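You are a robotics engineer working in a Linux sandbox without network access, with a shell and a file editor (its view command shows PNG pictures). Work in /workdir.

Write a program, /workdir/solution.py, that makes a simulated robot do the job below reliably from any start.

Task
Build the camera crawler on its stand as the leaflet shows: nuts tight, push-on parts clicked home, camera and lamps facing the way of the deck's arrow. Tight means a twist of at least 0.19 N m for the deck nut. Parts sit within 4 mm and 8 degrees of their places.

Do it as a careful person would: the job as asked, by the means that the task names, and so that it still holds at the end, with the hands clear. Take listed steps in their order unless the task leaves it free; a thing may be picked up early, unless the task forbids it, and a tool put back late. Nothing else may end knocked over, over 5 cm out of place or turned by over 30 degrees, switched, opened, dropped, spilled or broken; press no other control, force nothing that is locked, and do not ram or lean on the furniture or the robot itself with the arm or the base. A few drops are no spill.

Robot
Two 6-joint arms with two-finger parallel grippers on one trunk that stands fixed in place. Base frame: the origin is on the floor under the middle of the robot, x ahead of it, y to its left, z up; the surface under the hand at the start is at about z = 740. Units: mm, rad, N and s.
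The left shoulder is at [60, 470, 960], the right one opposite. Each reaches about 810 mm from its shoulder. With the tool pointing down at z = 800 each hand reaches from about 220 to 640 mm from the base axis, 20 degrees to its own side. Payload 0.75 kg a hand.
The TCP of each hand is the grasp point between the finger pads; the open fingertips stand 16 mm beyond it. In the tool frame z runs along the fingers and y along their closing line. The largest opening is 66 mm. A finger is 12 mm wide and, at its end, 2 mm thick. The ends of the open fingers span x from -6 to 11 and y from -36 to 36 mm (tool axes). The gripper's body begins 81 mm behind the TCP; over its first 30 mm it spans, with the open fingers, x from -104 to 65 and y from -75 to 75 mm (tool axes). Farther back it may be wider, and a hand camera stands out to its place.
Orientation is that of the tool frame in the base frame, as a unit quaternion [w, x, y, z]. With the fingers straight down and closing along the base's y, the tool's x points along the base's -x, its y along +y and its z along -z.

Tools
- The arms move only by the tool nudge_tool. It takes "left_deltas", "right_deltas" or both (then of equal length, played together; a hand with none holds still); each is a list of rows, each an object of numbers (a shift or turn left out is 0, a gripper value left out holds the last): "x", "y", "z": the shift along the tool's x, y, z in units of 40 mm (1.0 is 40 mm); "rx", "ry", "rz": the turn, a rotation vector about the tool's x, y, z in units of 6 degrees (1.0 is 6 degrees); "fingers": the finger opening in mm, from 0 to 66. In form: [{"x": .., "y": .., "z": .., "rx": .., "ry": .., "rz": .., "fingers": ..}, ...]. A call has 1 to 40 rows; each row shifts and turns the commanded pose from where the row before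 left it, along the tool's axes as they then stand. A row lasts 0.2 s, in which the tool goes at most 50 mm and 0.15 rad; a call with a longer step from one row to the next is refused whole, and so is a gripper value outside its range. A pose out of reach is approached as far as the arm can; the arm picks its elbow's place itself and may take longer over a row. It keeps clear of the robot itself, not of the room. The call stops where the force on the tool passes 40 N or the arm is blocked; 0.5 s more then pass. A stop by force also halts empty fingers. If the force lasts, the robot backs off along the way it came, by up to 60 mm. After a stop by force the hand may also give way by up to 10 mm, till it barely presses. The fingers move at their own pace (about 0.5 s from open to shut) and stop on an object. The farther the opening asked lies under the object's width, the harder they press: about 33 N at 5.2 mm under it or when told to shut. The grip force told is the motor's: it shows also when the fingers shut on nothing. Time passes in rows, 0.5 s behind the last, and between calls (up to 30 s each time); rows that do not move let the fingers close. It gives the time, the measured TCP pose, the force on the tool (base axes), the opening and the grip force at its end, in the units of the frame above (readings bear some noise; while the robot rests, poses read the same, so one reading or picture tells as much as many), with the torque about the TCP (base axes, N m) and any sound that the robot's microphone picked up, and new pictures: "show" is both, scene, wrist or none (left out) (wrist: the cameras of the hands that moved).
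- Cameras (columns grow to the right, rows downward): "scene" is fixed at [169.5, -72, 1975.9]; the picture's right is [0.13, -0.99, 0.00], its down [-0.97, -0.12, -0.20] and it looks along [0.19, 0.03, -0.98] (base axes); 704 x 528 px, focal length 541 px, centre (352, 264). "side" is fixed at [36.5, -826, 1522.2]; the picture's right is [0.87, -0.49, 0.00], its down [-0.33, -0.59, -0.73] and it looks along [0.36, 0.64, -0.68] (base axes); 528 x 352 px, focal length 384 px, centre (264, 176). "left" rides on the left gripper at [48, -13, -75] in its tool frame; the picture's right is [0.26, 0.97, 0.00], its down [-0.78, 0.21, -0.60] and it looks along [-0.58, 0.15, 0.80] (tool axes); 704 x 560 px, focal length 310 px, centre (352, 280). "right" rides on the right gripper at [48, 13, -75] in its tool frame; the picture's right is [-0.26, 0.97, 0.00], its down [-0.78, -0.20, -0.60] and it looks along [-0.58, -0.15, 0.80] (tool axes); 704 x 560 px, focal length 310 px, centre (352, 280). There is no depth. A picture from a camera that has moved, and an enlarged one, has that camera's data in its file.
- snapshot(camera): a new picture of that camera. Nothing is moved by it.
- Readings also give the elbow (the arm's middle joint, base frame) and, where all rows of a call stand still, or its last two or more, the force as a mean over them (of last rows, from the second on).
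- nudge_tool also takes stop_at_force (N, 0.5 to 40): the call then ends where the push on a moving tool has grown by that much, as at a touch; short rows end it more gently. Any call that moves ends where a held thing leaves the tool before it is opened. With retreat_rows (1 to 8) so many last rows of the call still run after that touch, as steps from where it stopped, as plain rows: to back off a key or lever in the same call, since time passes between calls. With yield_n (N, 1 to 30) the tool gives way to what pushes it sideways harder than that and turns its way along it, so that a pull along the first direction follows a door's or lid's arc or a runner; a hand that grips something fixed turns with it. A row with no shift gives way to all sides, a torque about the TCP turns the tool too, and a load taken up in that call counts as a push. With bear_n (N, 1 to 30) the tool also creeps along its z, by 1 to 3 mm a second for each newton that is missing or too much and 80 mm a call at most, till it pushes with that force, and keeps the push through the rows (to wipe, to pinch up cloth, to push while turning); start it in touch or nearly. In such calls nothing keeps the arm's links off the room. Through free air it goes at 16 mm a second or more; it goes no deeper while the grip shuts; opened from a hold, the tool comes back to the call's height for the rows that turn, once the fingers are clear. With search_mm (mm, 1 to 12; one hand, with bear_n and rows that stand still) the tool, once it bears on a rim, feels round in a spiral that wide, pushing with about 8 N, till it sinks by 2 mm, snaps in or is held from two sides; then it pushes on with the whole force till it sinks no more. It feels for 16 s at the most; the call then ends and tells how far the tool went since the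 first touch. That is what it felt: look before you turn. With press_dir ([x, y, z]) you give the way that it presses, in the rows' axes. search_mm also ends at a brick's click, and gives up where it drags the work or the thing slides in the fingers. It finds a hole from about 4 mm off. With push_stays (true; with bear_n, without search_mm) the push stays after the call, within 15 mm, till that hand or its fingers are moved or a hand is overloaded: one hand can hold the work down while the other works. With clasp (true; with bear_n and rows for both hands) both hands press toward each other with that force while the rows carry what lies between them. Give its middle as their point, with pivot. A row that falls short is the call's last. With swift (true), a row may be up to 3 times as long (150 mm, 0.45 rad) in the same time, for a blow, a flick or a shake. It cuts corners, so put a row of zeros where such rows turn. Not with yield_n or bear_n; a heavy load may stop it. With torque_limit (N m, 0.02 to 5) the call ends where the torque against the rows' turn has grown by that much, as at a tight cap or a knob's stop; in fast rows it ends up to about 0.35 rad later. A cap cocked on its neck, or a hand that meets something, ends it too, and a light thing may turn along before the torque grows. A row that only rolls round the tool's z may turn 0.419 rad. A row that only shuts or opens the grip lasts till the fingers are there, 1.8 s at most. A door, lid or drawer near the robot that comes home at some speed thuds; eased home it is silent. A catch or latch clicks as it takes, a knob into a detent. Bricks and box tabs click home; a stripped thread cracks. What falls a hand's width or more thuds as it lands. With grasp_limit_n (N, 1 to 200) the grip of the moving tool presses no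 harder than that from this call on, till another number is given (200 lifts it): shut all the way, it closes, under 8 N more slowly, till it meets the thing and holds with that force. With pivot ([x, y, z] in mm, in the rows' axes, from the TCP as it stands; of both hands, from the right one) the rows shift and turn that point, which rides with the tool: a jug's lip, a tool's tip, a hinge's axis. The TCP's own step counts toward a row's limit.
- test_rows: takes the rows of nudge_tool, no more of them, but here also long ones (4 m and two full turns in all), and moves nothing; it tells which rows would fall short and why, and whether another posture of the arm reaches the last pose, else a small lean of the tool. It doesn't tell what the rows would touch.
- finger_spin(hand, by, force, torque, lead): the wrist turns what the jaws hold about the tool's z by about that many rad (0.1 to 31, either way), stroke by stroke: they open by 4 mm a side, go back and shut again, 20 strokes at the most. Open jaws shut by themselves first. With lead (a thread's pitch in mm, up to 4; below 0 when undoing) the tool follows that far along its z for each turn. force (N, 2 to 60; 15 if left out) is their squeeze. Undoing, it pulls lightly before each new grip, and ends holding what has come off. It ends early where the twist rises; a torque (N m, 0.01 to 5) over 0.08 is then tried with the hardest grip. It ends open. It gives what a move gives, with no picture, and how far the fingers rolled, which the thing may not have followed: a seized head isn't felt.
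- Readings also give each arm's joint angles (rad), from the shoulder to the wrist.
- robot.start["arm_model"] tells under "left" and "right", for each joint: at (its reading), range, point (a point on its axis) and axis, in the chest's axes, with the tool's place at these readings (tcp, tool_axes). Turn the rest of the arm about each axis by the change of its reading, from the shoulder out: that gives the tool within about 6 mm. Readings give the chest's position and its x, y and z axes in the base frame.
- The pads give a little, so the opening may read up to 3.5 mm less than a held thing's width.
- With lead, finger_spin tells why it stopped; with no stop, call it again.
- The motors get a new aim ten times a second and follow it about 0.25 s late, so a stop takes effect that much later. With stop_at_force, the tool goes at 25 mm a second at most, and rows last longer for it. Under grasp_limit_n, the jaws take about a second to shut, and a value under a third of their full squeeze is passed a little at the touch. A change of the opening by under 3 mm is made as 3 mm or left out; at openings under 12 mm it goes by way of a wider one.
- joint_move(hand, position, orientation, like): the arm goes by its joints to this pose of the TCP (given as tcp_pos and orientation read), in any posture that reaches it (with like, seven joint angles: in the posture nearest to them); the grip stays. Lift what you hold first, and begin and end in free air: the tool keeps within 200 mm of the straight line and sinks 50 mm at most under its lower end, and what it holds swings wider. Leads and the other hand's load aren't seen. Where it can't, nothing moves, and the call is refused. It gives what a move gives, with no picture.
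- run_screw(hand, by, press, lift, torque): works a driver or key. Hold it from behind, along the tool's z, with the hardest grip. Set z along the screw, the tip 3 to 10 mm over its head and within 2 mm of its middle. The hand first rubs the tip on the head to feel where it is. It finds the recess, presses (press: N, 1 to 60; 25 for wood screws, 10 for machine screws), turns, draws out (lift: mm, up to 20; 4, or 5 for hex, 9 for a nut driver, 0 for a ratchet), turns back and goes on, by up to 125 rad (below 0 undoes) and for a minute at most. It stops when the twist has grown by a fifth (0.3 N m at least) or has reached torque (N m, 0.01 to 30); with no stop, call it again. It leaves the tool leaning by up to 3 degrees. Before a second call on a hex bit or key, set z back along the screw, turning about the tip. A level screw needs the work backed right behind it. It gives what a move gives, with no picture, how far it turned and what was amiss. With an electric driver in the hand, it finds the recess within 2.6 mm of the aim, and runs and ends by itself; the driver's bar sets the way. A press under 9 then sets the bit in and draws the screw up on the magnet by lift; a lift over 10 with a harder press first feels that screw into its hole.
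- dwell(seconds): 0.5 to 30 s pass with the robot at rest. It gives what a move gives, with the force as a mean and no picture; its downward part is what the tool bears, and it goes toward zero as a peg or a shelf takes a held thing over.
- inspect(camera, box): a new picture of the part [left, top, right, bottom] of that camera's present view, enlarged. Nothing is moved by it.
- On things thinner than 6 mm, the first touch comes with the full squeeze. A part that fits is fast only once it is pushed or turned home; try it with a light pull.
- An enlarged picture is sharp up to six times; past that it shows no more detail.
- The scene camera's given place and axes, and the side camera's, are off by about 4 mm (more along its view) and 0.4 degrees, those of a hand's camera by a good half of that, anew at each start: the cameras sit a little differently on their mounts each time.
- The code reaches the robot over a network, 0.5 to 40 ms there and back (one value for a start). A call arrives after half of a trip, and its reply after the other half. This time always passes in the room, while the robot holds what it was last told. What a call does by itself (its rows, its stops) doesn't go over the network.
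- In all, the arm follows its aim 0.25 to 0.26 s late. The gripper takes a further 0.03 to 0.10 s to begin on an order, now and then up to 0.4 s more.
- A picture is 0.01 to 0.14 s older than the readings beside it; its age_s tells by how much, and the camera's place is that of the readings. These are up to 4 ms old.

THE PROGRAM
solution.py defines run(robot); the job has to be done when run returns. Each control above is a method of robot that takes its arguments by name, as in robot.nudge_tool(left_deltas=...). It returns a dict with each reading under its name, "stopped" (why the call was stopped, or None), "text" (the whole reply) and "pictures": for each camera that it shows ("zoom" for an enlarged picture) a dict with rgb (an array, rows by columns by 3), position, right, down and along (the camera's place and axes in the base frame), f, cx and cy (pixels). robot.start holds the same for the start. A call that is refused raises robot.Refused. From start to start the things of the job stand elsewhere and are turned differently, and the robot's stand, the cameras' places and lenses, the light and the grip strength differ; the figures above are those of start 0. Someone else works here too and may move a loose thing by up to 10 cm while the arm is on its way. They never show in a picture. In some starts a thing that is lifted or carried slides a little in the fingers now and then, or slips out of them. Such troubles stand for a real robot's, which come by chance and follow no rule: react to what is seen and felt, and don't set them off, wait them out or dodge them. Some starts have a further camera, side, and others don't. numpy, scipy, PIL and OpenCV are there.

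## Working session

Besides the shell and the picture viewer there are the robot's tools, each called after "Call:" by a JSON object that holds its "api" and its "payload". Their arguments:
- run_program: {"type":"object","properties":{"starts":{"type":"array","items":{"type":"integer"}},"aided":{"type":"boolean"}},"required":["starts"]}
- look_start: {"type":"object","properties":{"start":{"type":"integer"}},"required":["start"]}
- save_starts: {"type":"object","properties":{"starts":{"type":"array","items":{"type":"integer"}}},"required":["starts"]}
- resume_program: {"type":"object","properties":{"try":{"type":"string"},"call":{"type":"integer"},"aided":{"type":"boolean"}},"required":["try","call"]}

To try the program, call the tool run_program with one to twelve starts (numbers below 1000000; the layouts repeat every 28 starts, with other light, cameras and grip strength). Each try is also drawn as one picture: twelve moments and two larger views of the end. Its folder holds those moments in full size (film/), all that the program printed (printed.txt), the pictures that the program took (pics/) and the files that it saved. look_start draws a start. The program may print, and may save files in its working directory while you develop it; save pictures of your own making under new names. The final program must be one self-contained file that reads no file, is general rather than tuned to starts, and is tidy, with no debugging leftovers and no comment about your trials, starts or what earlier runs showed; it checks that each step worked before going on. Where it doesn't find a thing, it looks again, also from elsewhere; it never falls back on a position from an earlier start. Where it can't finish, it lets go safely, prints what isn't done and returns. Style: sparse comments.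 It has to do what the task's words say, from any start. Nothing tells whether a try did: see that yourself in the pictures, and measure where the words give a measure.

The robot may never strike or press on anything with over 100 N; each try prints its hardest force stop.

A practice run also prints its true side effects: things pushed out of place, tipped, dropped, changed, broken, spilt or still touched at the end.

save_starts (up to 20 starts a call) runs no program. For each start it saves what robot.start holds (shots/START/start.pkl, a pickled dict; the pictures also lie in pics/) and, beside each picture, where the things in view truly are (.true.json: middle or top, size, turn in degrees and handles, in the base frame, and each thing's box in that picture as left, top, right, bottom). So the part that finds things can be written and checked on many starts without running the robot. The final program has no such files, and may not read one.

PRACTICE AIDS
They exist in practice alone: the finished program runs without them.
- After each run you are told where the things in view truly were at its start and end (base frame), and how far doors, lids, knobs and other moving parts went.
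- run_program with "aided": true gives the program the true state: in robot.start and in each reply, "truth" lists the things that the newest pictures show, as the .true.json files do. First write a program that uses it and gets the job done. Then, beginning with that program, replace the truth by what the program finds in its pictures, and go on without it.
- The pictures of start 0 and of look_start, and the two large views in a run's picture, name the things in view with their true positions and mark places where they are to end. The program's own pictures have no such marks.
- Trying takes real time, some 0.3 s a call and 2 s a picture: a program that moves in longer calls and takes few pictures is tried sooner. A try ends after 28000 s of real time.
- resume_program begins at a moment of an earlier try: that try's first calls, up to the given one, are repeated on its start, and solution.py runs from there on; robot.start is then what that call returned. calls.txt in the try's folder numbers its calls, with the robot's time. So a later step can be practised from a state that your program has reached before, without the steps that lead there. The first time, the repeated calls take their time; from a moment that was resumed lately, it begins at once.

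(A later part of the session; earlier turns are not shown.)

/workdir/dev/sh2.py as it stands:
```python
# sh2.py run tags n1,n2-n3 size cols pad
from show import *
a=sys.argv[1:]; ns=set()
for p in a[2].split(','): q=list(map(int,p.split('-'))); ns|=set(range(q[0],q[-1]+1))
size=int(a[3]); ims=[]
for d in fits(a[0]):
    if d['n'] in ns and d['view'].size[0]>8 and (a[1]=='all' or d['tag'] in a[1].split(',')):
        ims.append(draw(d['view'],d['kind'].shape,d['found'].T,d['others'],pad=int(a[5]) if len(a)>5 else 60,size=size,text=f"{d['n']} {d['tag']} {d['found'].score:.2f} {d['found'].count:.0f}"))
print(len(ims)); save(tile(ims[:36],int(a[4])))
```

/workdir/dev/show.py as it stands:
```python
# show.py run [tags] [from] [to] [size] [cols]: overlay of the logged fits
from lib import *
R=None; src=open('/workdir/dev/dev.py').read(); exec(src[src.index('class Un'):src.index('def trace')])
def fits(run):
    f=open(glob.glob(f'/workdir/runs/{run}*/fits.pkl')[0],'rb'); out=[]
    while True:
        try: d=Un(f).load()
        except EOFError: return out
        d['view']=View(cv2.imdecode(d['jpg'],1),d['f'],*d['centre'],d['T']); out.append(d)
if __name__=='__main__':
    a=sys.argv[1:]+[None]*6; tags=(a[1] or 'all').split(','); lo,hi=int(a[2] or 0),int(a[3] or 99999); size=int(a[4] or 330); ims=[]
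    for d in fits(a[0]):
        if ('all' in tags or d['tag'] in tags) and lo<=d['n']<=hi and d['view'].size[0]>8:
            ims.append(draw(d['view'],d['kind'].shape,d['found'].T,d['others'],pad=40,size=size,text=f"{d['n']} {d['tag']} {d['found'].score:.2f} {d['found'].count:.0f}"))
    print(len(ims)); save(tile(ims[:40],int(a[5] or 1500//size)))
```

```bash
cd /workdir/runs/040_start1016; awk -F'[][]' '$2>=464 && $2<=514' log.txt | cut -c1-200; cd ../../dev; python3 sh2.py 040_start1016 held,seated 476,482,495,499,506,509,513,446 480 4 140
```

```text
[464] fit held wheel unit 0.15 195 [ 0.  -0.4  1.8  0.6 -2.3 -0.1] at [ 678.7 -401.8  811.5] [ 1.  -2.2 -0.6  0. ]
[465] fit heldfar wheel unit 0.26 186 [18.1 -0.2 -5.8  0.4 26.7 -1. ] at [ 688.2 -397.2  827.8] [ 1.  -2.2 -0.6  0. ]
[467] fit held wheel unit 0.30 159 [ 0.1 -0.  -0.   0.2  0.2 -0.1] at [318.  137.6 885. ] [ 1.  -3.2 -0.6  0. ]
[468] fit base chassis 0.86 174 [ 0.7 -0.1 -0.4  0.   0.  -0. ] at [391.9 108.  785.6] 
[473] fit held wheel unit 0.30 173 [-0.   0.  -0.1  0.1 -0.   0. ] at [448.5 166.2 831.1] [ 1.  -4.2 -0.6  0. ]
[474] fit base chassis 0.64 49 [1.4 1.3 0.2 0.  0.  0.4] at [393.3 109.3 786.2] 
[474] RELERR wheel unit [14.3 13.8 13.7] tool [-19.   -6.7  13.3] base [-1.3  0.7 -0.8]
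[477] CHECKPOINT 4 clock 934.4 real 699 cpu 151
[477] say hover wheel unit [-0.2  0.2 20.8 -0.3 -0.5 -0.2] F [-3.  -4.5 -1.4] w 25.60 t 934
[478] say down wheel unit [-0.9  1.7 13.4  0.2  0.1 -0.1] F [-1.6 -2.4 -0.3] w 25.40 t 936
[479] say down wheel unit [ 0.7  0.5 11.7  0.3  0.2 -0.2] F [-0.3 -3.1  0. ] w 24.50 t 937
[480] say down wheel unit [0.4 0.3 9.7 0.2 0.2 0.1] F [-3.2 -5.4  1.4] w 24.50 t 939
[481] say down wheel unit [ 3.4  0.6 11.3  0.7 -0.3 -0.4] F [ 0.3 -0.9  1.7] w 24.50 t 940
[482] fit held wheel unit 0.35 164 [-0.9 -1.   3.7  0.5 -5.6 -0.8] at [455.  173.  821.1] [ 1.  -5.2 -0.6  0. ]
[482] say seen wheel unit [ 6.   3.6 11.1  5.5 -3.4 -0.8] F [ 0.3 -0.9  1.7] w 24.50 t 940
[486] fit held wheel unit 0.34 166 [ 0.2 -0.1  1.2  0.3 -1.8  0.3] at [325.  143.1 891. ] [ 1.  -6.2 -0.6  0. ]
[487] fit base chassis 0.86 164 [-1.6 -1.4 -0.5  0.   0.1 -0.4] at [391.7 107.9 785.5] 
[491] fit held wheel unit 0.32 173 [-0.3 -0.5  0.2  0.1 -0.6 -0.4] at [449.5 168.1 833.4] [ 0.6 -7.2 -0.6  0. ]
[492] fit base chassis 0.72 51 [ 0.2 -0.3  0.1  0.   0.   0.1] at [391.9 107.7 786.1] 
[492] RELERR wheel unit [ 7.3  8.2 11.1] tool [-14.6  -2.9   4.7] base [ 0.1  2.4 -0.8]
[496] CHECKPOINT 4 clock 961.2 real 711 cpu 152
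[496] say hover wheel unit [ 0.8  0.3 20.  -0.  -0.1 -0.4] F [ 2.8  0.8 -1.3] w 24.10 t 961
[497] say down wheel unit [-1.  -0.5  8.1 -0.5  0.   0.1] F [ 2.6  4.1 -3.2] w 24.10 t 963
[498] say down wheel unit [ 0.   0.9  7.8  0.2 -0.2 -0. ] F [-1.  -1.3  1.2] w 23.90 t 964
[499] fit held wheel unit 0.37 154 [-0.7  0.   0.2  0.1 -0.2 -0.6] at [448.1 168.9 818.4] [ 0.2 -8.2 -0.6  0. ]
[499] say seen wheel unit [ 0.2  1.3  8.4  0.1 -0.8  0.1] F [-1.  -1.3  1.2] w 23.90 t 964
[503] CHECKPOINT 5 clock 970.3 real 715 cpu 153
[505] fit base chassis 0.68 395 [-0.8  0.6  0.4 -0.   0.1 -0.2] at [391.2 108.3 786.4] 
[506] fit seated wheel unit 0.21 222 [ 1.4  0.5  1.2 -0.  -0.2 -0.2] at [448.5 168.7 811.6] [0. 0. 0. 0.]
[508] fit base chassis 0.75 289 [-0.3 -0.7  0.1 -0.1  0.1 -0.2] at [390.8 107.6 786.1] 
[509] fit seated wheel unit 0.19 209 [ 0.6 -0.6 -0.8 -0.5  0.7  0.4] at [447.5 166.7 809.2] [0. 0. 0. 0.]
[512] fit base chassis 0.59 499 [ 1.2  0.3 -0.6 -0.1 -0.   0.2] at [392.1 107.9 785.4] 
[513] fit seated wheel unit 0.34 238 [ 2.5 -1.1 -1.5  1.2 -1.2  1. ] at [450.4 166.7 807.8] [0. 0. 0. 0.]
[514] truth [('stand', 392.0, 110.0, -114.0, 0, [740.0, 796.0]), ('chassis', 392.0, 110.0, 65.0, 0, [786.0, 847.0])] model [462.5 160.9 809.3] -115
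[514] CHECKPOINT 5 clock 991.6 real 728 cpu 156
6
```

View /workdir/pics/m.png

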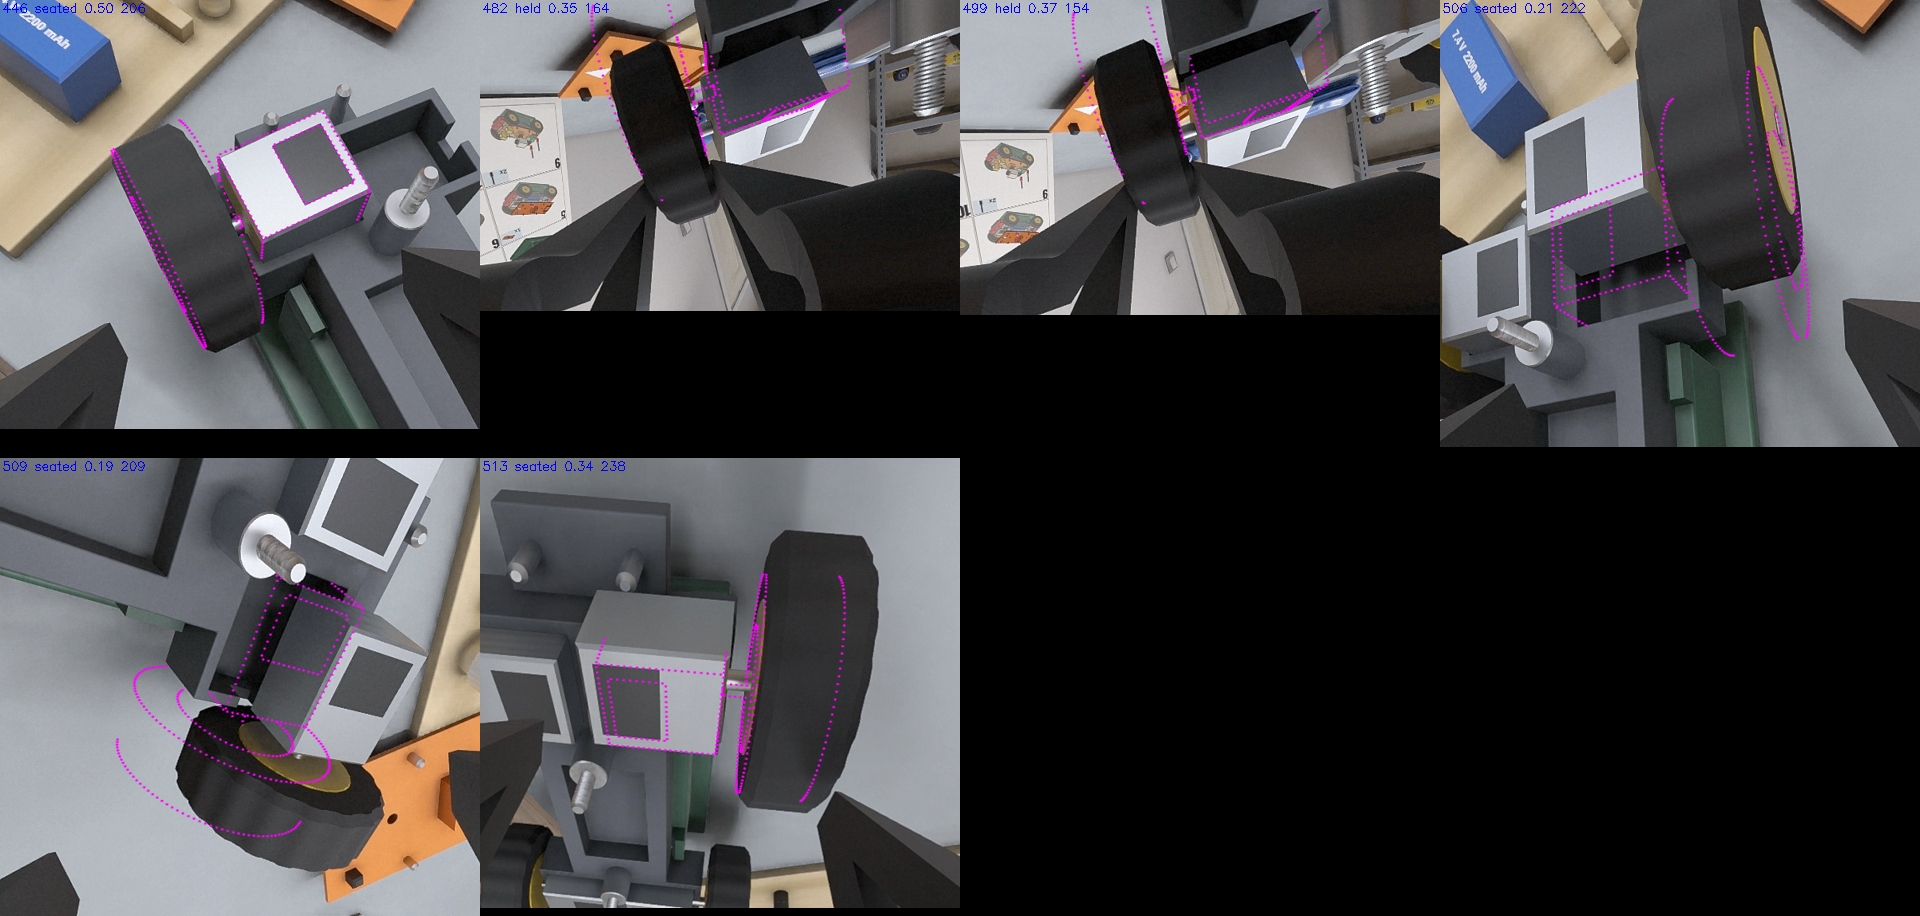

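```bash
cd /workdir/dev; cat p2_vision.py
```

```text
# ---------------------------------------------------------------- pictures

ORANGE, RED, YELLOW, GREEN, MOSS, BLUE, WOOD, SLATE, BLACK, WHITE, METAL, FINGER, ANY = range(13)
COLOURS = np.array([(215, 125, 68), (165, 47, 45), (200, 158, 40), (72, 145, 88), (75, 110, 95), (80, 112, 190),
                    (180, 158, 120), (72, 74, 81), (38, 38, 40), (210, 209, 207), (150, 151, 157), (25, 25, 25),
                    (140, 140, 140)], np.float32)
TABLE_GREY = np.array([150, 155, 162], np.float32)
TOLERANCE = np.array([0.3, 0.36, 0.28, 0.26, 0.2, 0.3, 0.2, 0.22, 0.26, 0.2, 0.4, 0.3, 9], np.float32)
TINT = np.array([[0.707, -0.707, 0], [0.408, 0.408, -0.816]], np.float32).T


def tint(rgb):
    return rgb @ TINT / (rgb.mean(-1, keepdims=True) + 12)


TINTS = tint(COLOURS)


class View:
    """A picture with its camera; T is the camera's pose (x right, y down, z along)."""

    def __init__(self, rgb, f, cx, cy, T):
        self.rgb, self.f, self.centre, self.T = rgb, f, np.array([cx, cy]), T
        self.size, self.hidden = np.array(rgb.shape[1::-1]), []

    @classmethod
    def of(cls, picture, gains=1.0):
        u, _, vt = np.linalg.svd(np.array([picture[k] for k in ("right", "down", "along")], float).T)
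        return cls(picture["rgb"], picture["f"], picture["cx"], picture["cy"], frame(picture["position"], u @ vt)).tinted(gains)

    def tinted(self, gains):
        self.rgb = np.clip(self.rgb * np.float32(gains) + 0.5, 0, 255).astype(np.uint8)
        self.__dict__.pop("smooth", None)
        return self

    @cached_property
    def smooth(self):
        return cv2.GaussianBlur(cv2.cvtColor(self.rgb, cv2.COLOR_RGB2RGBA).astype(np.float32), (0, 0), 0.7)

    def cut(self, point, mm):
        """The part of the view within so many mm of that point."""
        uv, r = self.pixels(point), mm / self.grain(point)
        lo = np.clip(uv - r, 0, self.size - 8).astype(int)
        hi = np.clip(uv + r, lo + 8, self.size).astype(int)
        return View(self.rgb[lo[1]:hi[1], lo[0]:hi[0]], self.f, *(self.centre - lo), self.T)

    def rays(self, uv):
        uv = np.asarray(uv, float)
        return np.concatenate([(uv - self.centre) / self.f, np.ones_like(uv[..., :1])], -1)

    def render(self, things):
        """The paint that each pixel shows of these (shape, pose) pairs."""
        paints = np.full(self.rgb.shape[:2], ANY)
        depths = np.full(paints.shape, np.inf)
        for shape, T in things:
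            uv = self.pixels(apply(T, shape.corners.reshape(-1, 3)))
            (u0, v0), (u1, v1) = (np.clip(a, 0, self.size).astype(int) for a in (uv.min(0), uv.max(0) + 1))
            v, u = np.mgrid[v0:v1, u0:u1].reshape(2, -1)
            depth, paint, _ = shape.cast(inv(self.T) @ T, self.rays(np.c_[u, v] + 0.5))
            k = depth < depths[v, u]
            depths[v[k], u[k]], paints[v[k], u[k]] = depth[k], paint[k]
        return paints

    def shrunk(self, k):
        if k < 1.25:
            return self
        rgb = cv2.resize(self.rgb, None, fx=1 / k, fy=1 / k, interpolation=cv2.INTER_AREA)
        view = View(rgb, self.f / k, *(self.centre / k), self.T)
        view.hidden = self.hidden
        return view

    def pixels(self, points):
        c = apply(inv(self.T), points)
        return self.centre + self.f * c[..., :2] / np.maximum(c[..., 2:], 1)

    def grain(self, point):
        """Millimetres a pixel at that point."""
        return max(apply(inv(self.T), point)[2], 20) / self.f

    def shows(self, point, margin=0):
        uv = self.pixels(point)
        return ((uv > margin) & (uv < self.size - margin)).all(-1)

    def on_level(self, uv, z):
        d = self.rays(uv) @ self.T[:3, :3].T
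        return self.T[:3, 3] + d * (z - self.T[2, 3]) / d[..., 2:]

    def sample(self, uv):
        flat = (uv - 0.5).astype(np.float32).reshape(len(uv), -1, 2)
        out = cv2.remap(self.smooth, flat, None, cv2.INTER_LINEAR, borderMode=cv2.BORDER_REPLICATE)
        return out[..., :3].reshape(*uv.shape[:-1], 3)


def cast(things, eye, rays):
    """Depth, paint and normal of the nearest of (shape, pose) pairs along each ray of a camera at eye."""
    depth, paint, normal = np.full(len(rays), 1e4), np.full(len(rays), ANY), np.tile(eye[2, :3], (len(rays), 1))
    if len(rays):
        lo, hi, back = rays.min(0)[:2], rays.max(0)[:2], inv(eye)
        for shape, T in things:
            T = back @ T
            c = apply(T, shape.middle)
            if c[2] > 1.5 * shape.reach:
                uv = c[:2] / c[2]
                if norm(uv - np.clip(uv, lo, hi)) > shape.reach * (1 + norm(uv)) / (c[2] - shape.reach):
                    continue
            d, p, n = shape.cast(T, rays)
            k = d < depth
            depth[k], paint[k], normal[k] = d[k], p[k], n[k]
    return depth, paint, normal


Outline = namedtuple("Outline", "points across paints shades weight")


def crests(edges, eye):
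    """Where the edge points appear from eye: round edges and tubes show their outermost line."""
    sight = unit(eye - edges[:, :3])
    side = unit(np.cross(edges[:, 3:6], sight))
    n1, n2, rounding, radius = edges[:, 6:9], edges[:, 9:12], edges[:, 12:13], edges[:, 13:]
    facing = 1 * ((n1 * sight).sum(1) > 0) + ((n2 * sight).sum(1) > 0)
    facing[radius[:, 0] != 0] = 1
    out = np.where(radius != 0, side * np.sign(radius), unit(n1 + n2))
    sharp = edges[:, :3] + side * radius
    crest = np.where((facing == 1)[:, None], side * np.sign((side * out).sum(1))[:, None], out)
    return sharp + rounding * (crest - n1 - n2), sharp + 0.06 * out, side, facing, np.abs((edges[:, 3:6] * sight).sum(1))


def outline(view, shape, T, others=(), most=900):
    """The shape's edge points that the view should show, with the paint and brightness on either side."""
    C = inv(view.T) @ T
    points, outside, side, facing, lean = crests(shape.edges, inv(C)[:3, 3])
    c = apply(C, outside)
    k = np.flatnonzero((facing > 0) & (c[:, 2] > 15) & (lean < 0.97) & view.shows(apply(T, points), 4))
    k = k[np.unique(np.linspace(0, len(k) - 1, min(len(k), 2 * most)).astype(int))] if len(k) else k
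    things = [(shape, T), *others]
    k = k[cast(things, view.T, c[k] / c[k, 2:])[0] > c[k, 2] - 0.8]
    across = unit((side[k] @ C[:3, :3].T)[:, :2])
    rays, step = c[k] / c[k, 2:], np.c_[across, np.zeros(len(k))] * 1.3 / view.f
    depth, paints, normals = (a.reshape(2, len(k), *a.shape[1:]) for a in cast(things, view.T, np.r_[rays - step, rays + step]))
    glancing = np.abs((normals * unit(rays)).sum(-1)) < 0.25
    paints = np.where(glancing & (paints == BLUE), ANY, paints)
    crease = (normals[0] * normals[1]).sum(1) < 0.85
    jump = np.abs(depth[0] - depth[1]) > 4 + 8 * c[k, 2] / view.f
    weight = np.where(paints[0] != paints[1], 1.0, np.where(crease, 0.6, 0.3 * jump))
    weight *= np.where((facing[k] == 2) & (shape.edges[k, 12] > 0), 0.4, 1) * (paints != FINGER).all(0)
    weight *= np.sqrt(1 - lean[k] ** 2)
    shades = COLOURS.mean(1)[paints] * (0.68 + 0.32 * normals @ view.T[2, :3])
    keep = weight > 0
    return Outline(points[k][keep], across[keep], paints.T[keep], shades.T[keep], weight[keep])


def likeness(line, a, b):
    """From 0 to 1: how much the colours a and b, on the two sides of each edge point, look like that edge."""
    la, lb = a.mean(-1), b.mean(-1)
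    ta, tb = tint(a), tint(b)
    step = (lb - la) / (0.5 * (la + lb) + 20)
    contrast = np.sqrt(step ** 2 + 2 * ((tb - ta) ** 2).sum(-1))
    score = contrast ** 2 / (contrast ** 2 + 0.1 ** 2)

    def match(t, paint):
        own = TINTS[paint][:, None]
        own = own * np.clip((t * own).sum(-1) / ((own * own).sum(-1) + 1e-6), 0.75, 1)[..., None]
        return np.exp(-0.5 * (((t - own) ** 2).sum(-1) / TOLERANCE[paint][:, None] ** 2) ** 2)

    pa, pb = line.paints.T
    for own, other, t in ((pa, pb, ta), (pb, pa, tb)):
        score *= 0.06 + 0.94 * match(t, own)
        score *= 1 - 0.85 * ((own != other) & (other <= BLUE))[:, None] * match(t, other) * (1 - match(t, own) * (own != ANY)[:, None])
    expected = np.log(line.shades[:, 1] / line.shades[:, 0])
    shiny, vivid = (line.paints == METAL).any(1), (line.paints <= BLUE).any(1) & (pa != pb)
    sure = np.clip((np.abs(expected) - np.where(shiny | vivid, 0.8, 0.2)) * 3, 0, 0.9)
    return score * (1 - sure[:, None] * (step * np.sign(expected)[:, None] < 0)), contrast


def edge_choices(view, line, T, span):
    """For each edge point the three best edges across it: their offsets in pixels and their likeness."""
    uv = view.pixels(apply(T, line.points))
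    t = np.arange(-span - 2, span + 3.0)
    along = line.across[:, ::-1] * (1, -1)
    at = uv[:, None] + t[:, None] * line.across[:, None]
    strip = sum(view.sample(at + s * along[:, None]) for s in (-1.2, 0, 1.2)) / 3
    slope = np.linalg.norm(strip[:, 2:] - strip[:, :-2], axis=2)
    left, mid, right = slope[:, :-2], slope[:, 1:-1], slope[:, 2:]
    score = likeness(line, strip[:, :-4], strip[:, 4:])[0] * ((mid >= left) & (mid > right))
    offset = t[2:-2] + np.clip(0.5 * (left - right) / np.minimum(left - 2 * mid + right, -1e-6), -0.5, 0.5)
    best = np.argsort(-score, axis=1)[:, :3]
    return (uv * line.across).sum(1)[:, None] + np.take_along_axis(offset, best, 1), np.take_along_axis(score, best, 1)


def best_shift(view, line, T, span):
    """The shift in pixels at which the outline fits best, and how well."""
    k = np.unique(np.linspace(0, len(line.weight) - 1, 160).astype(int))
    line = Outline(*(a[k] for a in line))
    steps = np.array([s for s in itertools.product(range(-span, span + 1), repeat=2) if norm(s) <= span + 0.5], float)
    at = view.pixels(apply(T, line.points))[:, None] + steps
    score = line.weight @ likeness(line, *(view.sample(at + s * line.across[:, None]) for s in (-1.1, 1.1)))[0]
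    score /= line.weight.sum()
    best = np.argmax(score * (1 - 0.15 * (steps ** 2).sum(1) / span ** 2))
    return steps[best], float(score[best])


def spread(mm, degrees):
    """Information matrix of a pose known to so many mm and degrees (one value each, or one per axis)."""
    return np.diag(1 / np.r_[np.ones(3) * mm, np.ones(3) * degrees * DEG] ** 2)


Fit = namedtuple("Fit", "T score count info")


def fit(views, shape, T, prior, others=(), spans=(6, 3, 2), start=None):
    """Refine the pose by the shape's edges in the views; prior is the information that T itself carries."""
    guess, T = T, T if start is None else start
    score, count, info = 0.0, 0.0, prior
    for span in spans:
        seen = []
        for view in views:
            line = outline(view, shape, T, others(view) if callable(others) else others)
            if len(line.weight) > 3:
                seen.append((view, line, *edge_choices(view, line, T, span)))
        if not seen:
            return Fit(T, 0.0, 0.0, prior)
        for width in np.geomspace(span * 0.7, max(span * 0.25, 0.6), 4):
            info, pull, hits, count = prior.copy(), prior @ gap(T, guess), 0.0, 0.0
            for view, line, places, scores in seen:
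                world = apply(T, line.points)
                c = apply(inv(view.T), world)
                misses = places - (view.pixels(world) * line.across).sum(1)[:, None]
                odds = scores * np.exp(-0.5 * (misses / width) ** 2)
                pick = odds.argmax(1)[:, None]
                miss, w = np.take_along_axis(misses, pick, 1)[:, 0], odds.max(1) * line.weight
                g = np.c_[line.across, -(line.across * c[:, :2]).sum(1) / c[:, 2]] * view.f / c[:, 2:] @ view.T[:3, :3].T
                J = np.c_[g, np.cross(world - T[:3, 3], g)]
                trust = w / (1 + len(w) / 150) / (width ** 2 + (0.25 / view.grain(T[:3, 3])) ** 2)
                info += J.T @ (J * trust[:, None])
                pull += J.T @ (miss * trust)
                slack = max(1.0, 0.5 / view.grain(T[:3, 3]))
                hits += line.weight @ (scores * np.exp(-0.5 * (misses / slack) ** 2)).max(1)
                count += line.weight.sum()
            T = moved(T, np.linalg.solve(info, pull))
            score = hits / count
    return Fit(T, float(score), float(count), info)


def seek(view, shape, T, prior, others, mm, turns=(0,), depths=(0,)):
    """Like fit, from a guess that may be so many mm off; turns and depths are further guesses along the line of sight."""
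    middle = apply(T, shape.middle)
    view = view.cut(middle, 1.5 * shape.reach + 2 * mm + 10)
    fine, sight = view.grain(middle), unit(middle - view.T[:3, 3])
    rough = view.shrunk(mm / 11 / fine)
    grain, best = rough.grain(middle), Fit(T, 0.0, 0.0, prior)
    for degrees, depth in itertools.product(turns, depths):
        start = frame(middle + sight * depth, rot(sight * degrees * DEG)) @ shift(*-middle) @ T
        line = outline(rough, shape, start, others)
        if len(line.weight) > 7:
            step = best_shift(rough, line, start, int(np.ceil(mm / grain)))[0]
            start = moved(start, np.r_[rough.T[:3, :2] @ step * grain, 0, 0, 0])
            best = max(best, fit([rough], shape, T, prior, others, (4, 3), start), key=lambda f: f.score)
    while best.count and grain > 1.2 * fine:
        grain = max(grain / 2.5, fine)
        best = fit([view.shrunk(grain / fine)], shape, T, prior, others, (5, 3), best.T)
    return best


def white_balance(view):
    """Gains that give the table its usual grey."""
    x, y = np.mgrid[330:680:5, -450:700:5].reshape(2, -1)
    points = np.c_[x, y, np.full(len(x), TABLE)]
    points = points[view.shows(points, 3)]
    if len(points) < 200:
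        return np.ones(3)
    rgb = view.sample(view.pixels(points))
    rgb = rgb[np.linalg.norm(tint(rgb) - tint(TABLE_GREY), axis=1) < 0.17]
    if len(rgb) < 100:
        return np.ones(3)
    level = rgb.mean(1)
    return TABLE_GREY / np.median(rgb[level > 0.6 * np.percentile(level, 85)], axis=0)


def mosaic(whole, tiles):
    """One large view made of enlarged pictures from the same camera."""
    k = tiles[0].f / whole.f
    rgb = cv2.resize(whole.rgb, None, fx=k, fy=k, interpolation=cv2.INTER_LINEAR)
    for tile in tiles:
        a = tiles[0].f / tile.f
        M = np.c_[np.eye(2) * a, k * whole.centre - 0.5 - a * (tile.centre - 0.5)]
        where = cv2.warpAffine(np.full(tile.rgb.shape[:2], 255, np.uint8), M, rgb.shape[1::-1]) == 255
        part = cv2.warpAffine(tile.rgb, M, rgb.shape[1::-1], flags=cv2.INTER_CUBIC, borderMode=cv2.BORDER_REPLICATE)[where]
        rgb[where] = np.clip(part * (rgb[where].mean(0) / part.mean(0)), 0, 255)
    return View(rgb, whole.f * k, *(whole.centre * k), whole.T)
```

```bash
cd /workdir/dev; cat p6_find.py
```

```text
# ---------------------------------------------------------------- finding things

AREA_LO, AREA_HI = np.array([190, -720]), np.array([900, 940])
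TRUNK_FRONT, TRUNK_TOP = 174, 900
HUE = np.array([0.1, 0.17, 0.15, 0.09, 0.05, 0.13, 0.055, 0.05, 0.09, 0.04, 0.07])
LIGHT = np.array([(70, 190), (35, 140), (45, 200), (50, 170), (45, 135), (60, 185), (75, 195), (32, 105), (8, 66),
                  (178, 255), (60, 255)])


def relief(shape, T):
    """The corner cell and the heights of the shape's top on a 1 mm grid."""
    corners = apply(T, shape.corners.reshape(-1, 3))
    lo, hi = np.floor(corners.min(0)[:2]).astype(int), np.ceil(corners.max(0)[:2]).astype(int) + 1
    heights = np.full(hi - lo, TABLE, np.float32)
    for s, box_corners in zip(shape.solids, corners.reshape(-1, 8, 3)):
        a, b = np.floor(box_corners.min(0)[:2]).astype(int), np.ceil(box_corners.max(0)[:2]).astype(int) + 1
        x, y = np.mgrid[a[0]:b[0], a[1]:b[1]]
        eye, down = apply(inv(T), np.stack([x, y, np.full(x.shape, 2000)], -1)), -T[2, :3]
        slope = s.planes[:, :3] @ down + 1e-9
        t = -(eye @ s.planes[:, :3].T + s.planes[:, 3]) / slope
        enter, leave = t[..., slope < 0].max(-1, initial=0), t[..., slope > 0].min(-1, initial=1e6)
        if s.axis:
            w = unit(s.axis[1] - s.axis[0])
            o, e = np.cross(eye - s.axis[0], w), np.cross(down, w) + 1e-6
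            disc = (o @ e) ** 2 - e @ e * ((o * o).sum(-1) - s.radius ** 2)
            root = np.sqrt(np.maximum(disc, 0))
            enter, leave = np.maximum(enter, (-o @ e - root) / (e @ e)), np.minimum(leave, (root - o @ e) / (e @ e))
        patch = heights[a[0] - lo[0]:b[0] - lo[0], a[1] - lo[1]:b[1] - lo[1]]
        np.maximum(patch, np.where(enter < leave, 2000 - enter, 0), out=patch)
    return lo, heights


class Terrain:
    """The heights of things on the table, on a 1 mm grid."""

    def __init__(self, things):
        self.heights = np.full(AREA_HI - AREA_LO, TABLE, np.float32)
        self.wider = {0: self.heights}
        for thing in things:
            if thing.relief is None or not np.allclose(thing.relief[0], thing.T, atol=2e-3):
                thing.relief = thing.T, *relief(thing.shape, thing.T)
            corner, heights = thing.relief[1] - AREA_LO, thing.relief[2]
            a, b = np.maximum(corner, 0), np.minimum(corner + heights.shape, self.heights.shape)
            if (b > a).all():
                patch, (i, j), (k, m) = self.heights[a[0]:b[0], a[1]:b[1]], a - corner, b - corner
                np.maximum(patch, heights[i:k, j:m], out=patch)

    def under(self, points, margin=0):
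        if margin not in self.wider:
            disc = cv2.getStructuringElement(cv2.MORPH_ELLIPSE, (2 * margin + 1,) * 2)
            self.wider[margin] = cv2.dilate(self.heights, disc)
        return lookup(self.wider[margin], points)

    def room(self, points, margin=0):
        """How high the lowest of the points stands over what lies within the margin of it, be that the robot's trunk."""
        return (points[..., 2] - np.where(points[..., 0] < TRUNK_FRONT + margin / 2, TRUNK_TOP, self.under(points, margin))).min(-1)


def lookup(grid, points):
    cell = np.clip((points[..., :2] - AREA_LO + 0.5).astype(int), 0, np.array(grid.shape) - 1)
    return grid[cell[..., 0], cell[..., 1]]


def slid(kind, T, eye, rise):
    """The pose moved along the line of sight from eye till it has risen so far."""
    sight = apply(T, kind.shape.middle) - eye
    return frame(sight * rise / min(sight[2], -0.4 * norm(sight))) @ T


def restings(kind, T, terrain, eye, degrees):
    """The resting pose next to T, on the line of sight from eye, on each level of the ground there."""
    up = min((rest[2, :3] @ S[:3, :3].T for rest in kind.rests for S in kind.twins), key=lambda u: -u @ T[2, :3])
    if angle(up, T[2, :3]) > degrees:
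        return []
    middle = apply(T, kind.shape.middle)
    T = frame(middle, align(T[:3, :3] @ up, EZ)) @ frame(-middle) @ T
    points = apply(T, kind.shape.skin)
    low = points[:, 2].min()
    levels, counts = np.unique(terrain.under(points[points[:, 2] < low + 1]).round(), return_counts=True)
    return [slid(kind, T, eye, level - low) for level in levels[np.argsort(-counts)[:2]] if abs(level - low) < 14]


def settled(kind, T, terrain, eye):
    """The resting pose next to T where the thing lies on level ground, else T."""
    for rest in restings(kind, T, terrain, eye, 14):
        points = apply(rest, kind.shape.skin)
        if np.ptp(terrain.under(points[points[:, 2] < points[:, 2].min() + 1], 2)) < 1 and terrain.room(points) > -0.5:
            return rest
    return T


def fit_lying(view, kind, T, terrain, others, mm):
    """Fit a thing that lies about, and most likely lies level."""
    def search(T, prior, mm):
        return seek(view, kind.shape, T, prior, others, mm, (0, -12, 12) if mm > 8 else (0,))

    eye, found = view.T[:3, 3], search(T, spread((mm, mm, 5), 8), mm)
    points = apply(found.T, kind.shape.skin)
    sunk = np.percentile(terrain.under(points) - points[:, 2], 97)
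    rests = [(S, 3) for S in restings(kind, found.T, terrain, eye, 25)]
    rests += [(S, mm) for S in restings(kind, T, terrain, eye, 14) if found.score < 0.55 or kind is NUT]
    level = max((search(S, spread((mm, mm, 0.5), (0.5, 0.5, 5)), mm) for S, mm in rests), key=lambda f: f.score, default=None)
    if level and level.score > (0.7 if sunk > 2.5 else 0.9) * found.score:
        return level
    return found._replace(T=slid(kind, found.T, eye, np.clip(sunk, 0, 3)))


def paint_odds(rgb):
    """For each pixel, the log odds of each paint against the bare ground, and how much it looks like the table."""
    rgb = rgb.astype(np.float32)
    hue, light = tint(rgb), np.log(rgb.mean(-1) + 1)

    def like(centre, width, lo, hi, glare=0.0):
        centre = centre * np.clip(hue @ centre / (centre @ centre), 1 - glare, 1)[..., None]
        off = ((hue - centre) ** 2).sum(-1) / width ** 2 + (light - np.clip(light, np.log(lo), np.log(hi))) ** 2 / 0.01
        return (1 + off / 6) ** -4

    table = like(tint(TABLE_GREY), 0.035, 112, 176)
    likes = [like(TINTS[p], HUE[p], *LIGHT[p], 0.35 * (p <= GREEN)) for p in range(len(HUE))]
    ground = table + likes[WOOD] + 0.25 * like(tint(TABLE_GREY), 0.04, 80, 120)
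    odds = [np.log((a + 0.04) / ((table if p == WOOD else ground) + 0.04)) for p, a in enumerate(likes)]
    odds[METAL] = np.maximum(odds[METAL], 0.2)
    return np.clip(np.dstack(odds), -2, 2.5).astype(np.float32), table


def marked(view, kind, T, others=()):
    """From -1 to 1: whether the kind's mark shows where this pose puts it; 0 where the view can't tell."""
    if kind not in MARKS:
        return 0.0
    normal, inside, beside, _ = MARKS[kind]
    facing = unit(apply(inv(T), view.T[:3, 3]) - inside.mean(0)) @ normal
    colours = []
    for points in (inside, beside):
        c = apply(inv(view.T) @ T, points + normal)
        seen = view.shows(apply(T, points), 2) & (cast([(kind.shape, T), *others], view.T, c / c[:, 2:])[0] > c[:, 2] - 2)
        if facing < 0.12 or seen.mean() < 0.3:
            return 0.0
        colours.append(view.sample(view.pixels(apply(T, points[seen]))).mean(0) + 15)
    contrast = np.log(colours[0][0] / colours[1][0]) * (1 if kind in (BATTERY, RECEIVER) else -1)
    if kind is LAMP:
        contrast = 1.5 * (0.38 - tint(colours[0])[1])
    return float(np.clip(contrast / 0.16 - 1, -1, 1) * min(1, facing / 0.35))


def lookalikes(kind, T):
    return [T] + [T @ S for S in (MARKS[kind].lookalikes if kind in MARKS else ())]


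class Thing:
    """Something on the table; votes gather the evidence for each of its lookalike poses."""

    on_stand = None

    def __init__(self, kind, T):
        self.kind, self.shape, self.T, self.relief = kind, kind.shape, T, None
        self.votes = np.zeros(len(lookalikes(kind, T)))

    @property
    def middle(self):
        return apply(self.T, self.shape.middle)

    @property
    def sure(self):
        return self.votes[0] > self.votes[1:].max(initial=-9) + 0.75

    def vote(self, view, others=(), terrain=None):
        """Weigh the lookalike poses by the view and take the likeliest; given the terrain, the thing lies on it."""
        def laid(T):
            return fit_lying(view, self.kind, settled(self.kind, T, terrain, view.T[:3, 3]), terrain, others, 4)

        poses = lookalikes(self.kind, self.T)
        if len(poses) > 1:
            evidence = np.zeros(len(poses))
            if terrain and self.kind is LAMP:
                poses, scores, _, _ = zip(*map(laid, poses))
                evidence = 5 * (np.array(scores) - max(scores))
            evidence += [marked(view, self.kind, T, others) for T in poses]
            self.votes += min(1.0, 0.4 / view.grain(self.middle)) * evidence
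            best = int(self.votes.argmax())
            self.T, self.votes = poses[best], np.roll(self.votes, -best)
            if terrain and best:
                self.T = laid(self.T).T


Find = namedtuple("Find", "merit T")


class Finder:
    """Finds things in a white-balanced view, given those that are known already and points where there are none."""

    def __init__(self, view, known, ghosts=()):
        self.view, self.known = view, []
        self.small = view.shrunk(1.8 / view.grain(view.on_level(view.size / 2, TABLE)))
        self.odds, table = paint_odds(self.small.rgb)
        v, u = np.indices(table.shape) + 0.5
        ground = self.small.on_level(np.dstack([u, v]), TABLE)[..., :2]
        self.within_reach = np.min([np.linalg.norm(ground - shoulder(side)[:2], axis=2) for side in SIDES], 0) < 770
        self.bare = ((table > 0.12) & ((ground > AREA_LO) & (ground < AREA_HI)).all(-1)).astype(np.uint8)
        labels, stats = cv2.connectedComponentsWithStats(cv2.morphologyEx(self.bare, cv2.MORPH_OPEN, np.ones((5, 5))))[1:3]
        large = (stats[:, 4] > 0.15 * stats[1:, 4].max(initial=1))[labels] & (labels > 0)
        self.top = np.zeros_like(self.bare)
        if large.any():
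            cv2.fillConvexPoly(self.top, cv2.convexHull(cv2.findNonZero(large.astype(np.uint8))), 1)
        self.open = (cv2.dilate(self.top, np.ones((25, 25))) > 0) & (self.small.render(view.hidden) == ANY)
        for point in ghosts:
            self.open &= np.linalg.norm(np.dstack([u, v]) - self.small.pixels(point), axis=2) > 14
        self.rims = cv2.erode(self.top, np.ones((5, 5))) == 0
        self.odds[self.rims] *= np.where(np.arange(len(HUE)) < WOOD, 0.5, 0).astype(np.float32)
        blue = cv2.morphologyEx((self.odds[..., BLUE] > np.where(self.rims, 0.8, 1.6)).astype(np.uint8), cv2.MORPH_CLOSE, np.ones((7, 7)))
        for contour in cv2.findContours(blue, cv2.RETR_EXTERNAL, cv2.CHAIN_APPROX_SIMPLE)[0]:
            if cv2.contourArea(contour) * 1.8 ** 2 > 6500:
                cloth = cv2.fillConvexPoly(0 * blue, cv2.convexHull(contour), 1)
                self.open[cv2.dilate(cloth, np.ones((7, 7))) > 0] = self.top[cv2.dilate(cloth, np.ones((61, 61))) > 0] = 0
        for thing in known:
            self.accept(thing)

    def ground(self):
        """Where the bare table and what stands on it are, on the terrain's grid."""
        x, y = np.mgrid[AREA_LO[0]:AREA_HI[0], AREA_LO[1]:AREA_HI[1]]
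        uv = self.small.pixels(np.dstack([x, y, np.full(x.shape, TABLE)])).astype(np.float32)
        return cv2.remap(self.top, uv, None, cv2.INTER_NEAREST)

    def accept(self, thing):
        self.known.append(thing)
        covered = (self.small.render([(thing.shape, thing.T)]) != ANY).astype(np.uint8)
        if thing.kind in (RACK, BOARD):
            self.odds[covered > 0, WOOD] = 0
            line = outline(self.small, thing.shape, thing.T)
            u, v = self.small.pixels(apply(thing.T, line.points)).astype(int).T
            covered[:] = 0
            covered[v, u] = 1
        else:
            self.open &= cv2.dilate(covered, np.ones((21, 21) if thing.kind is LEAFLET else (3, 3))) == 0
        self.rims |= cv2.dilate(covered, np.ones((5, 5))) > 0

    def reopen(self):
        """Search also where the known things don't look as they should."""
        paints = self.small.render([(t.shape, t.T) for t in self.known if t.kind not in FIXTURES] + self.view.hidden)
        odd = (paints < METAL) & (np.take_along_axis(self.odds, np.minimum(paints, METAL)[..., None], 2)[..., 0] < 0)
        odd = cv2.dilate(cv2.morphologyEx(odd.astype(np.uint8), cv2.MORPH_OPEN, np.ones((4, 4))), np.ones((9, 9))) > 0
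        self.open, self.rims = self.open | odd, self.rims & ~odd

    def peaks(self, signal, size, most):
        signal = cv2.GaussianBlur(signal * self.open, (0, 0), size)
        found, first = [], signal.max()
        while len(found) < most and signal.max() > 0.25 * first:
            found.append(cv2.minMaxLoc(signal)[3])
            cv2.circle(signal, found[-1], max(int(3.2 * size), 8), 0, -1)
        return np.array(found).reshape(-1, 2) + 0.5

    def seeds(self, kind, most):
        """The likeliest pixels for that kind, by its key paint."""
        size = {WHEEL: 7, CAMERA: 5, BAR: 3, ANTENNA: 3}.get(kind, kind.shape.reach / 6)
        return self.peaks(np.maximum(self.odds[..., kind.key], 0), size, most)

    def nut_seeds(self, most):
        """The likeliest pixels for a nut's hole, a dark spot in a grey disc, and for a nut on its side, by mere contrast."""
        rgb = cv2.GaussianBlur(self.small.rgb.astype(np.float32), (0, 0), 0.7)
        light = np.log(rgb.mean(2) + 10)
        disc = light - 2 * np.linalg.norm(tint(rgb), axis=2)
        ring = np.min([np.roll(disc, step, (0, 1)) for step in ((0, 4), (0, -4), (4, 0), (-4, 0), *grid((-3, 3), (-3, 3)))], 0)
        return (self.peaks(np.maximum(ring - light, 0) * self.within_reach, 0.6, most),
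                self.peaks(np.abs(light - cv2.GaussianBlur(light, (0, 0), 3)) * ~self.rims * self.within_reach, 3.6, most + 3))

    def support(self, kind, T):
        """From 0 to 1: how well the paints are where this pose puts them."""
        paints = self.small.render([(kind.shape, T)])
        v, u = np.nonzero(paints != ANY)
        return float((self.odds[v, u, paints[v, u]] * self.open[v, u]).sum()) * self.small.grain(T[:3, 3]) ** 2

    def guesses(self, kind, seed):
        """Poses near the seed, best first, from matching the kind's silhouettes in paint."""
        reach, middle = kind.shape.reach, self.small.on_level(seed, TABLE + 15)
        k = max(1, round(min(reach / 16, 9) / self.small.grain(middle)))
        r = int(1.15 * reach / self.small.grain(middle) / k) + 1
        paints = np.unique(kind.shape.paint)
        corner = seed.astype(int) - 2 * r * k
        v, u = (np.clip(corner[i] + np.arange(4 * r * k), 0, self.small.size[i] - 1) for i in (1, 0))
        window = self.odds[np.ix_(v, u, paints)] * self.open[np.ix_(v, u)][..., None]
        window = window.reshape(4 * r, k, 4 * r, k, -1).mean((1, 3))
        lens = View(np.zeros((2 * r, 2 * r, 3)), self.small.f / k, *((self.small.centre - corner) / k - r), self.small.T)
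        yaws = range(-24, 25, 6) if kind in FIXTURES else range(0, 360, 15)
        found = []
        for n, rest in enumerate(kind.rests):
            ground = self.small.on_level(seed, TABLE + 4 + apply(rest, kind.shape.middle)[2]) * (1, 1, 0) + (0, 0, TABLE + 4)
            tried = []
            for yaw in yaws:
                T = frame(ground) @ turn(EZ, yaw) @ rest
                if tried and (np.abs((T @ kind.twins)[:, None, :3, :3] - tried).max((2, 3)) < 0.02).any():
                    continue
                tried.append(T[:3, :3])
                mask = (lens.render([(kind.shape, T)])[..., None] == paints).astype(np.float32)
                _, best, _, at = cv2.minMaxLoc(cv2.matchTemplate(window, mask, cv2.TM_CCORR))
                c = apply(T, kind.shape.middle)
                found.append(Find(best * (1 - 0.01 * n), frame(lens.on_level(lens.pixels(c) + at - r, c[2]) - c) @ T))
        return sorted(found, key=lambda f: -f.merit)

    def lay(self, kind, T, terrain):
        """The pose slid along the line of sight till it lies on the terrain."""
        for _ in range(2):
            points = apply(T, kind.shape.skin)
            sunk = np.sort(terrain.under(points) - points[:, 2])[-4] if kind not in FIXTURES else TABLE - T[2, 3]
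            T = slid(kind, T, self.view.T[:3, 3], sunk)
        return T

    def refine(self, kind, T, mm):
        others = [(t.shape, t.T) for t in self.known if t.kind not in FIXTURES and norm(t.middle - T[:3, 3]) < 250]
        flat = kind in (*FIXTURES, STAND)
        prior = spread((15, 15, 0.1), (0.05, 0.05, 8)) if flat else spread((10, 10, 2), 3 if kind is NUT else 9)
        return seek(self.view.shrunk(kind.shape.reach / 150 / self.view.grain(T[:3, 3])), kind.shape, T, prior, others + self.view.hidden, mm,
                    (-5, 0, 5) if kind in (STAND, CHASSIS, DECK) else (0,))

    def shortlist(self, kind, count, thorough):
        """Rough poses that are worth fitting."""
        if kind is NUT:
            holes, spots = ([frame(self.small.on_level(seed, TABLE + z) - (0, 0, z)) for seed in seeds]
                            for z, seeds in zip((25, 15), self.nut_seeds(count + 2)))
            return ([T @ way for T in holes + spots * thorough for way in kind.rests[::2]]
                    + [T @ S @ kind.rests[1] for T in spots * thorough for S in spins(20)])
        seeds = self.seeds(kind, count + (kind is RACK if kind in FIXTURES else 3 + 3 * thorough))
        if kind is RACK:
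            seeds = sorted(seeds, key=lambda seed: self.small.on_level(seed, TABLE)[1])[:1]
        pools = [self.guesses(kind, seed) for seed in seeds]
        poses = []
        for pool in pools:
            picked = []
            for merit, T in pool:
                if merit < max(0.75 * pool[0].merit, 0.35 * max(p[0].merit for p in pools)) or len(picked) > len(kind.rests):
                    break
                if all(norm(gap(kind.twin_near(T, S), S) * (1, 1, 1, 50, 50, 50)) > 20 for S in picked):
                    picked.append(T)
            poses += picked
        return poses

    def take(self, kind, count, poses, mm, lenient=False):
        """Fit the poses and accept up to count of them."""
        pool, things = [], []
        for T in poses:
            F = self.refine(kind, T, mm)
            least = (0.12 if kind in FIXTURES else 0.6 if kind is NUT else 0.3) * (1 if not lenient else 0.85 if kind is NUT else 0.7)
            if F.score > least and F.count > 35 * (kind is NUT):
                merit = (F.score - 0.8 * least) * F.count * (1 if kind is NUT else self.support(kind, F.T))
                pool += [Find(merit * (1 + 0.45 * marked(self.view, kind, S)), S) for S in lookalikes(kind, F.T)]
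        for merit, T in sorted(pool, key=lambda f: -f.merit):
            thing = Thing(kind, T)
            uv = self.small.pixels(apply(T, kind.shape.skin)).clip(0, self.small.size - 1).astype(int)
            if len(things) < count and merit > 0.3 * max(f.merit for f in pool) > 0 and (kind in FIXTURES or self.open[uv[:, 1], uv[:, 0]].mean() > 0.5):
                things.append(thing)
                self.accept(thing)
        return things

    def find(self, kind, count):
        """Up to count new things of that kind."""
        fixtures = [t for t in self.known if t.kind in FIXTURES]
        places = [t.T @ T for t in fixtures if t.kind is RACK for T in RACK_PLACES.get(kind, ())]
        places = [T for T in places if all(t.kind is not kind or norm(t.T[:3, 3] - T[:3, 3]) > 15 for t in self.known)]
        things = self.take(kind, count, places, 5)
        terrain = Terrain([t for t in self.known if t.kind in (*FIXTURES, STAND) or t.on_stand is not None])
        for thorough in (False, False, True):
            if len(things) < count:
                poses = [self.lay(kind, T, terrain) for T in self.shortlist(kind, count - len(things), thorough)]
                things += self.take(kind, count - len(things), poses, 10 + kind.shape.reach / 15, thorough)
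        for thing in things if kind not in FIXTURES else ():
            thing.T = settled(kind, thing.T, terrain, self.view.T[:3, 3])
        return things
```

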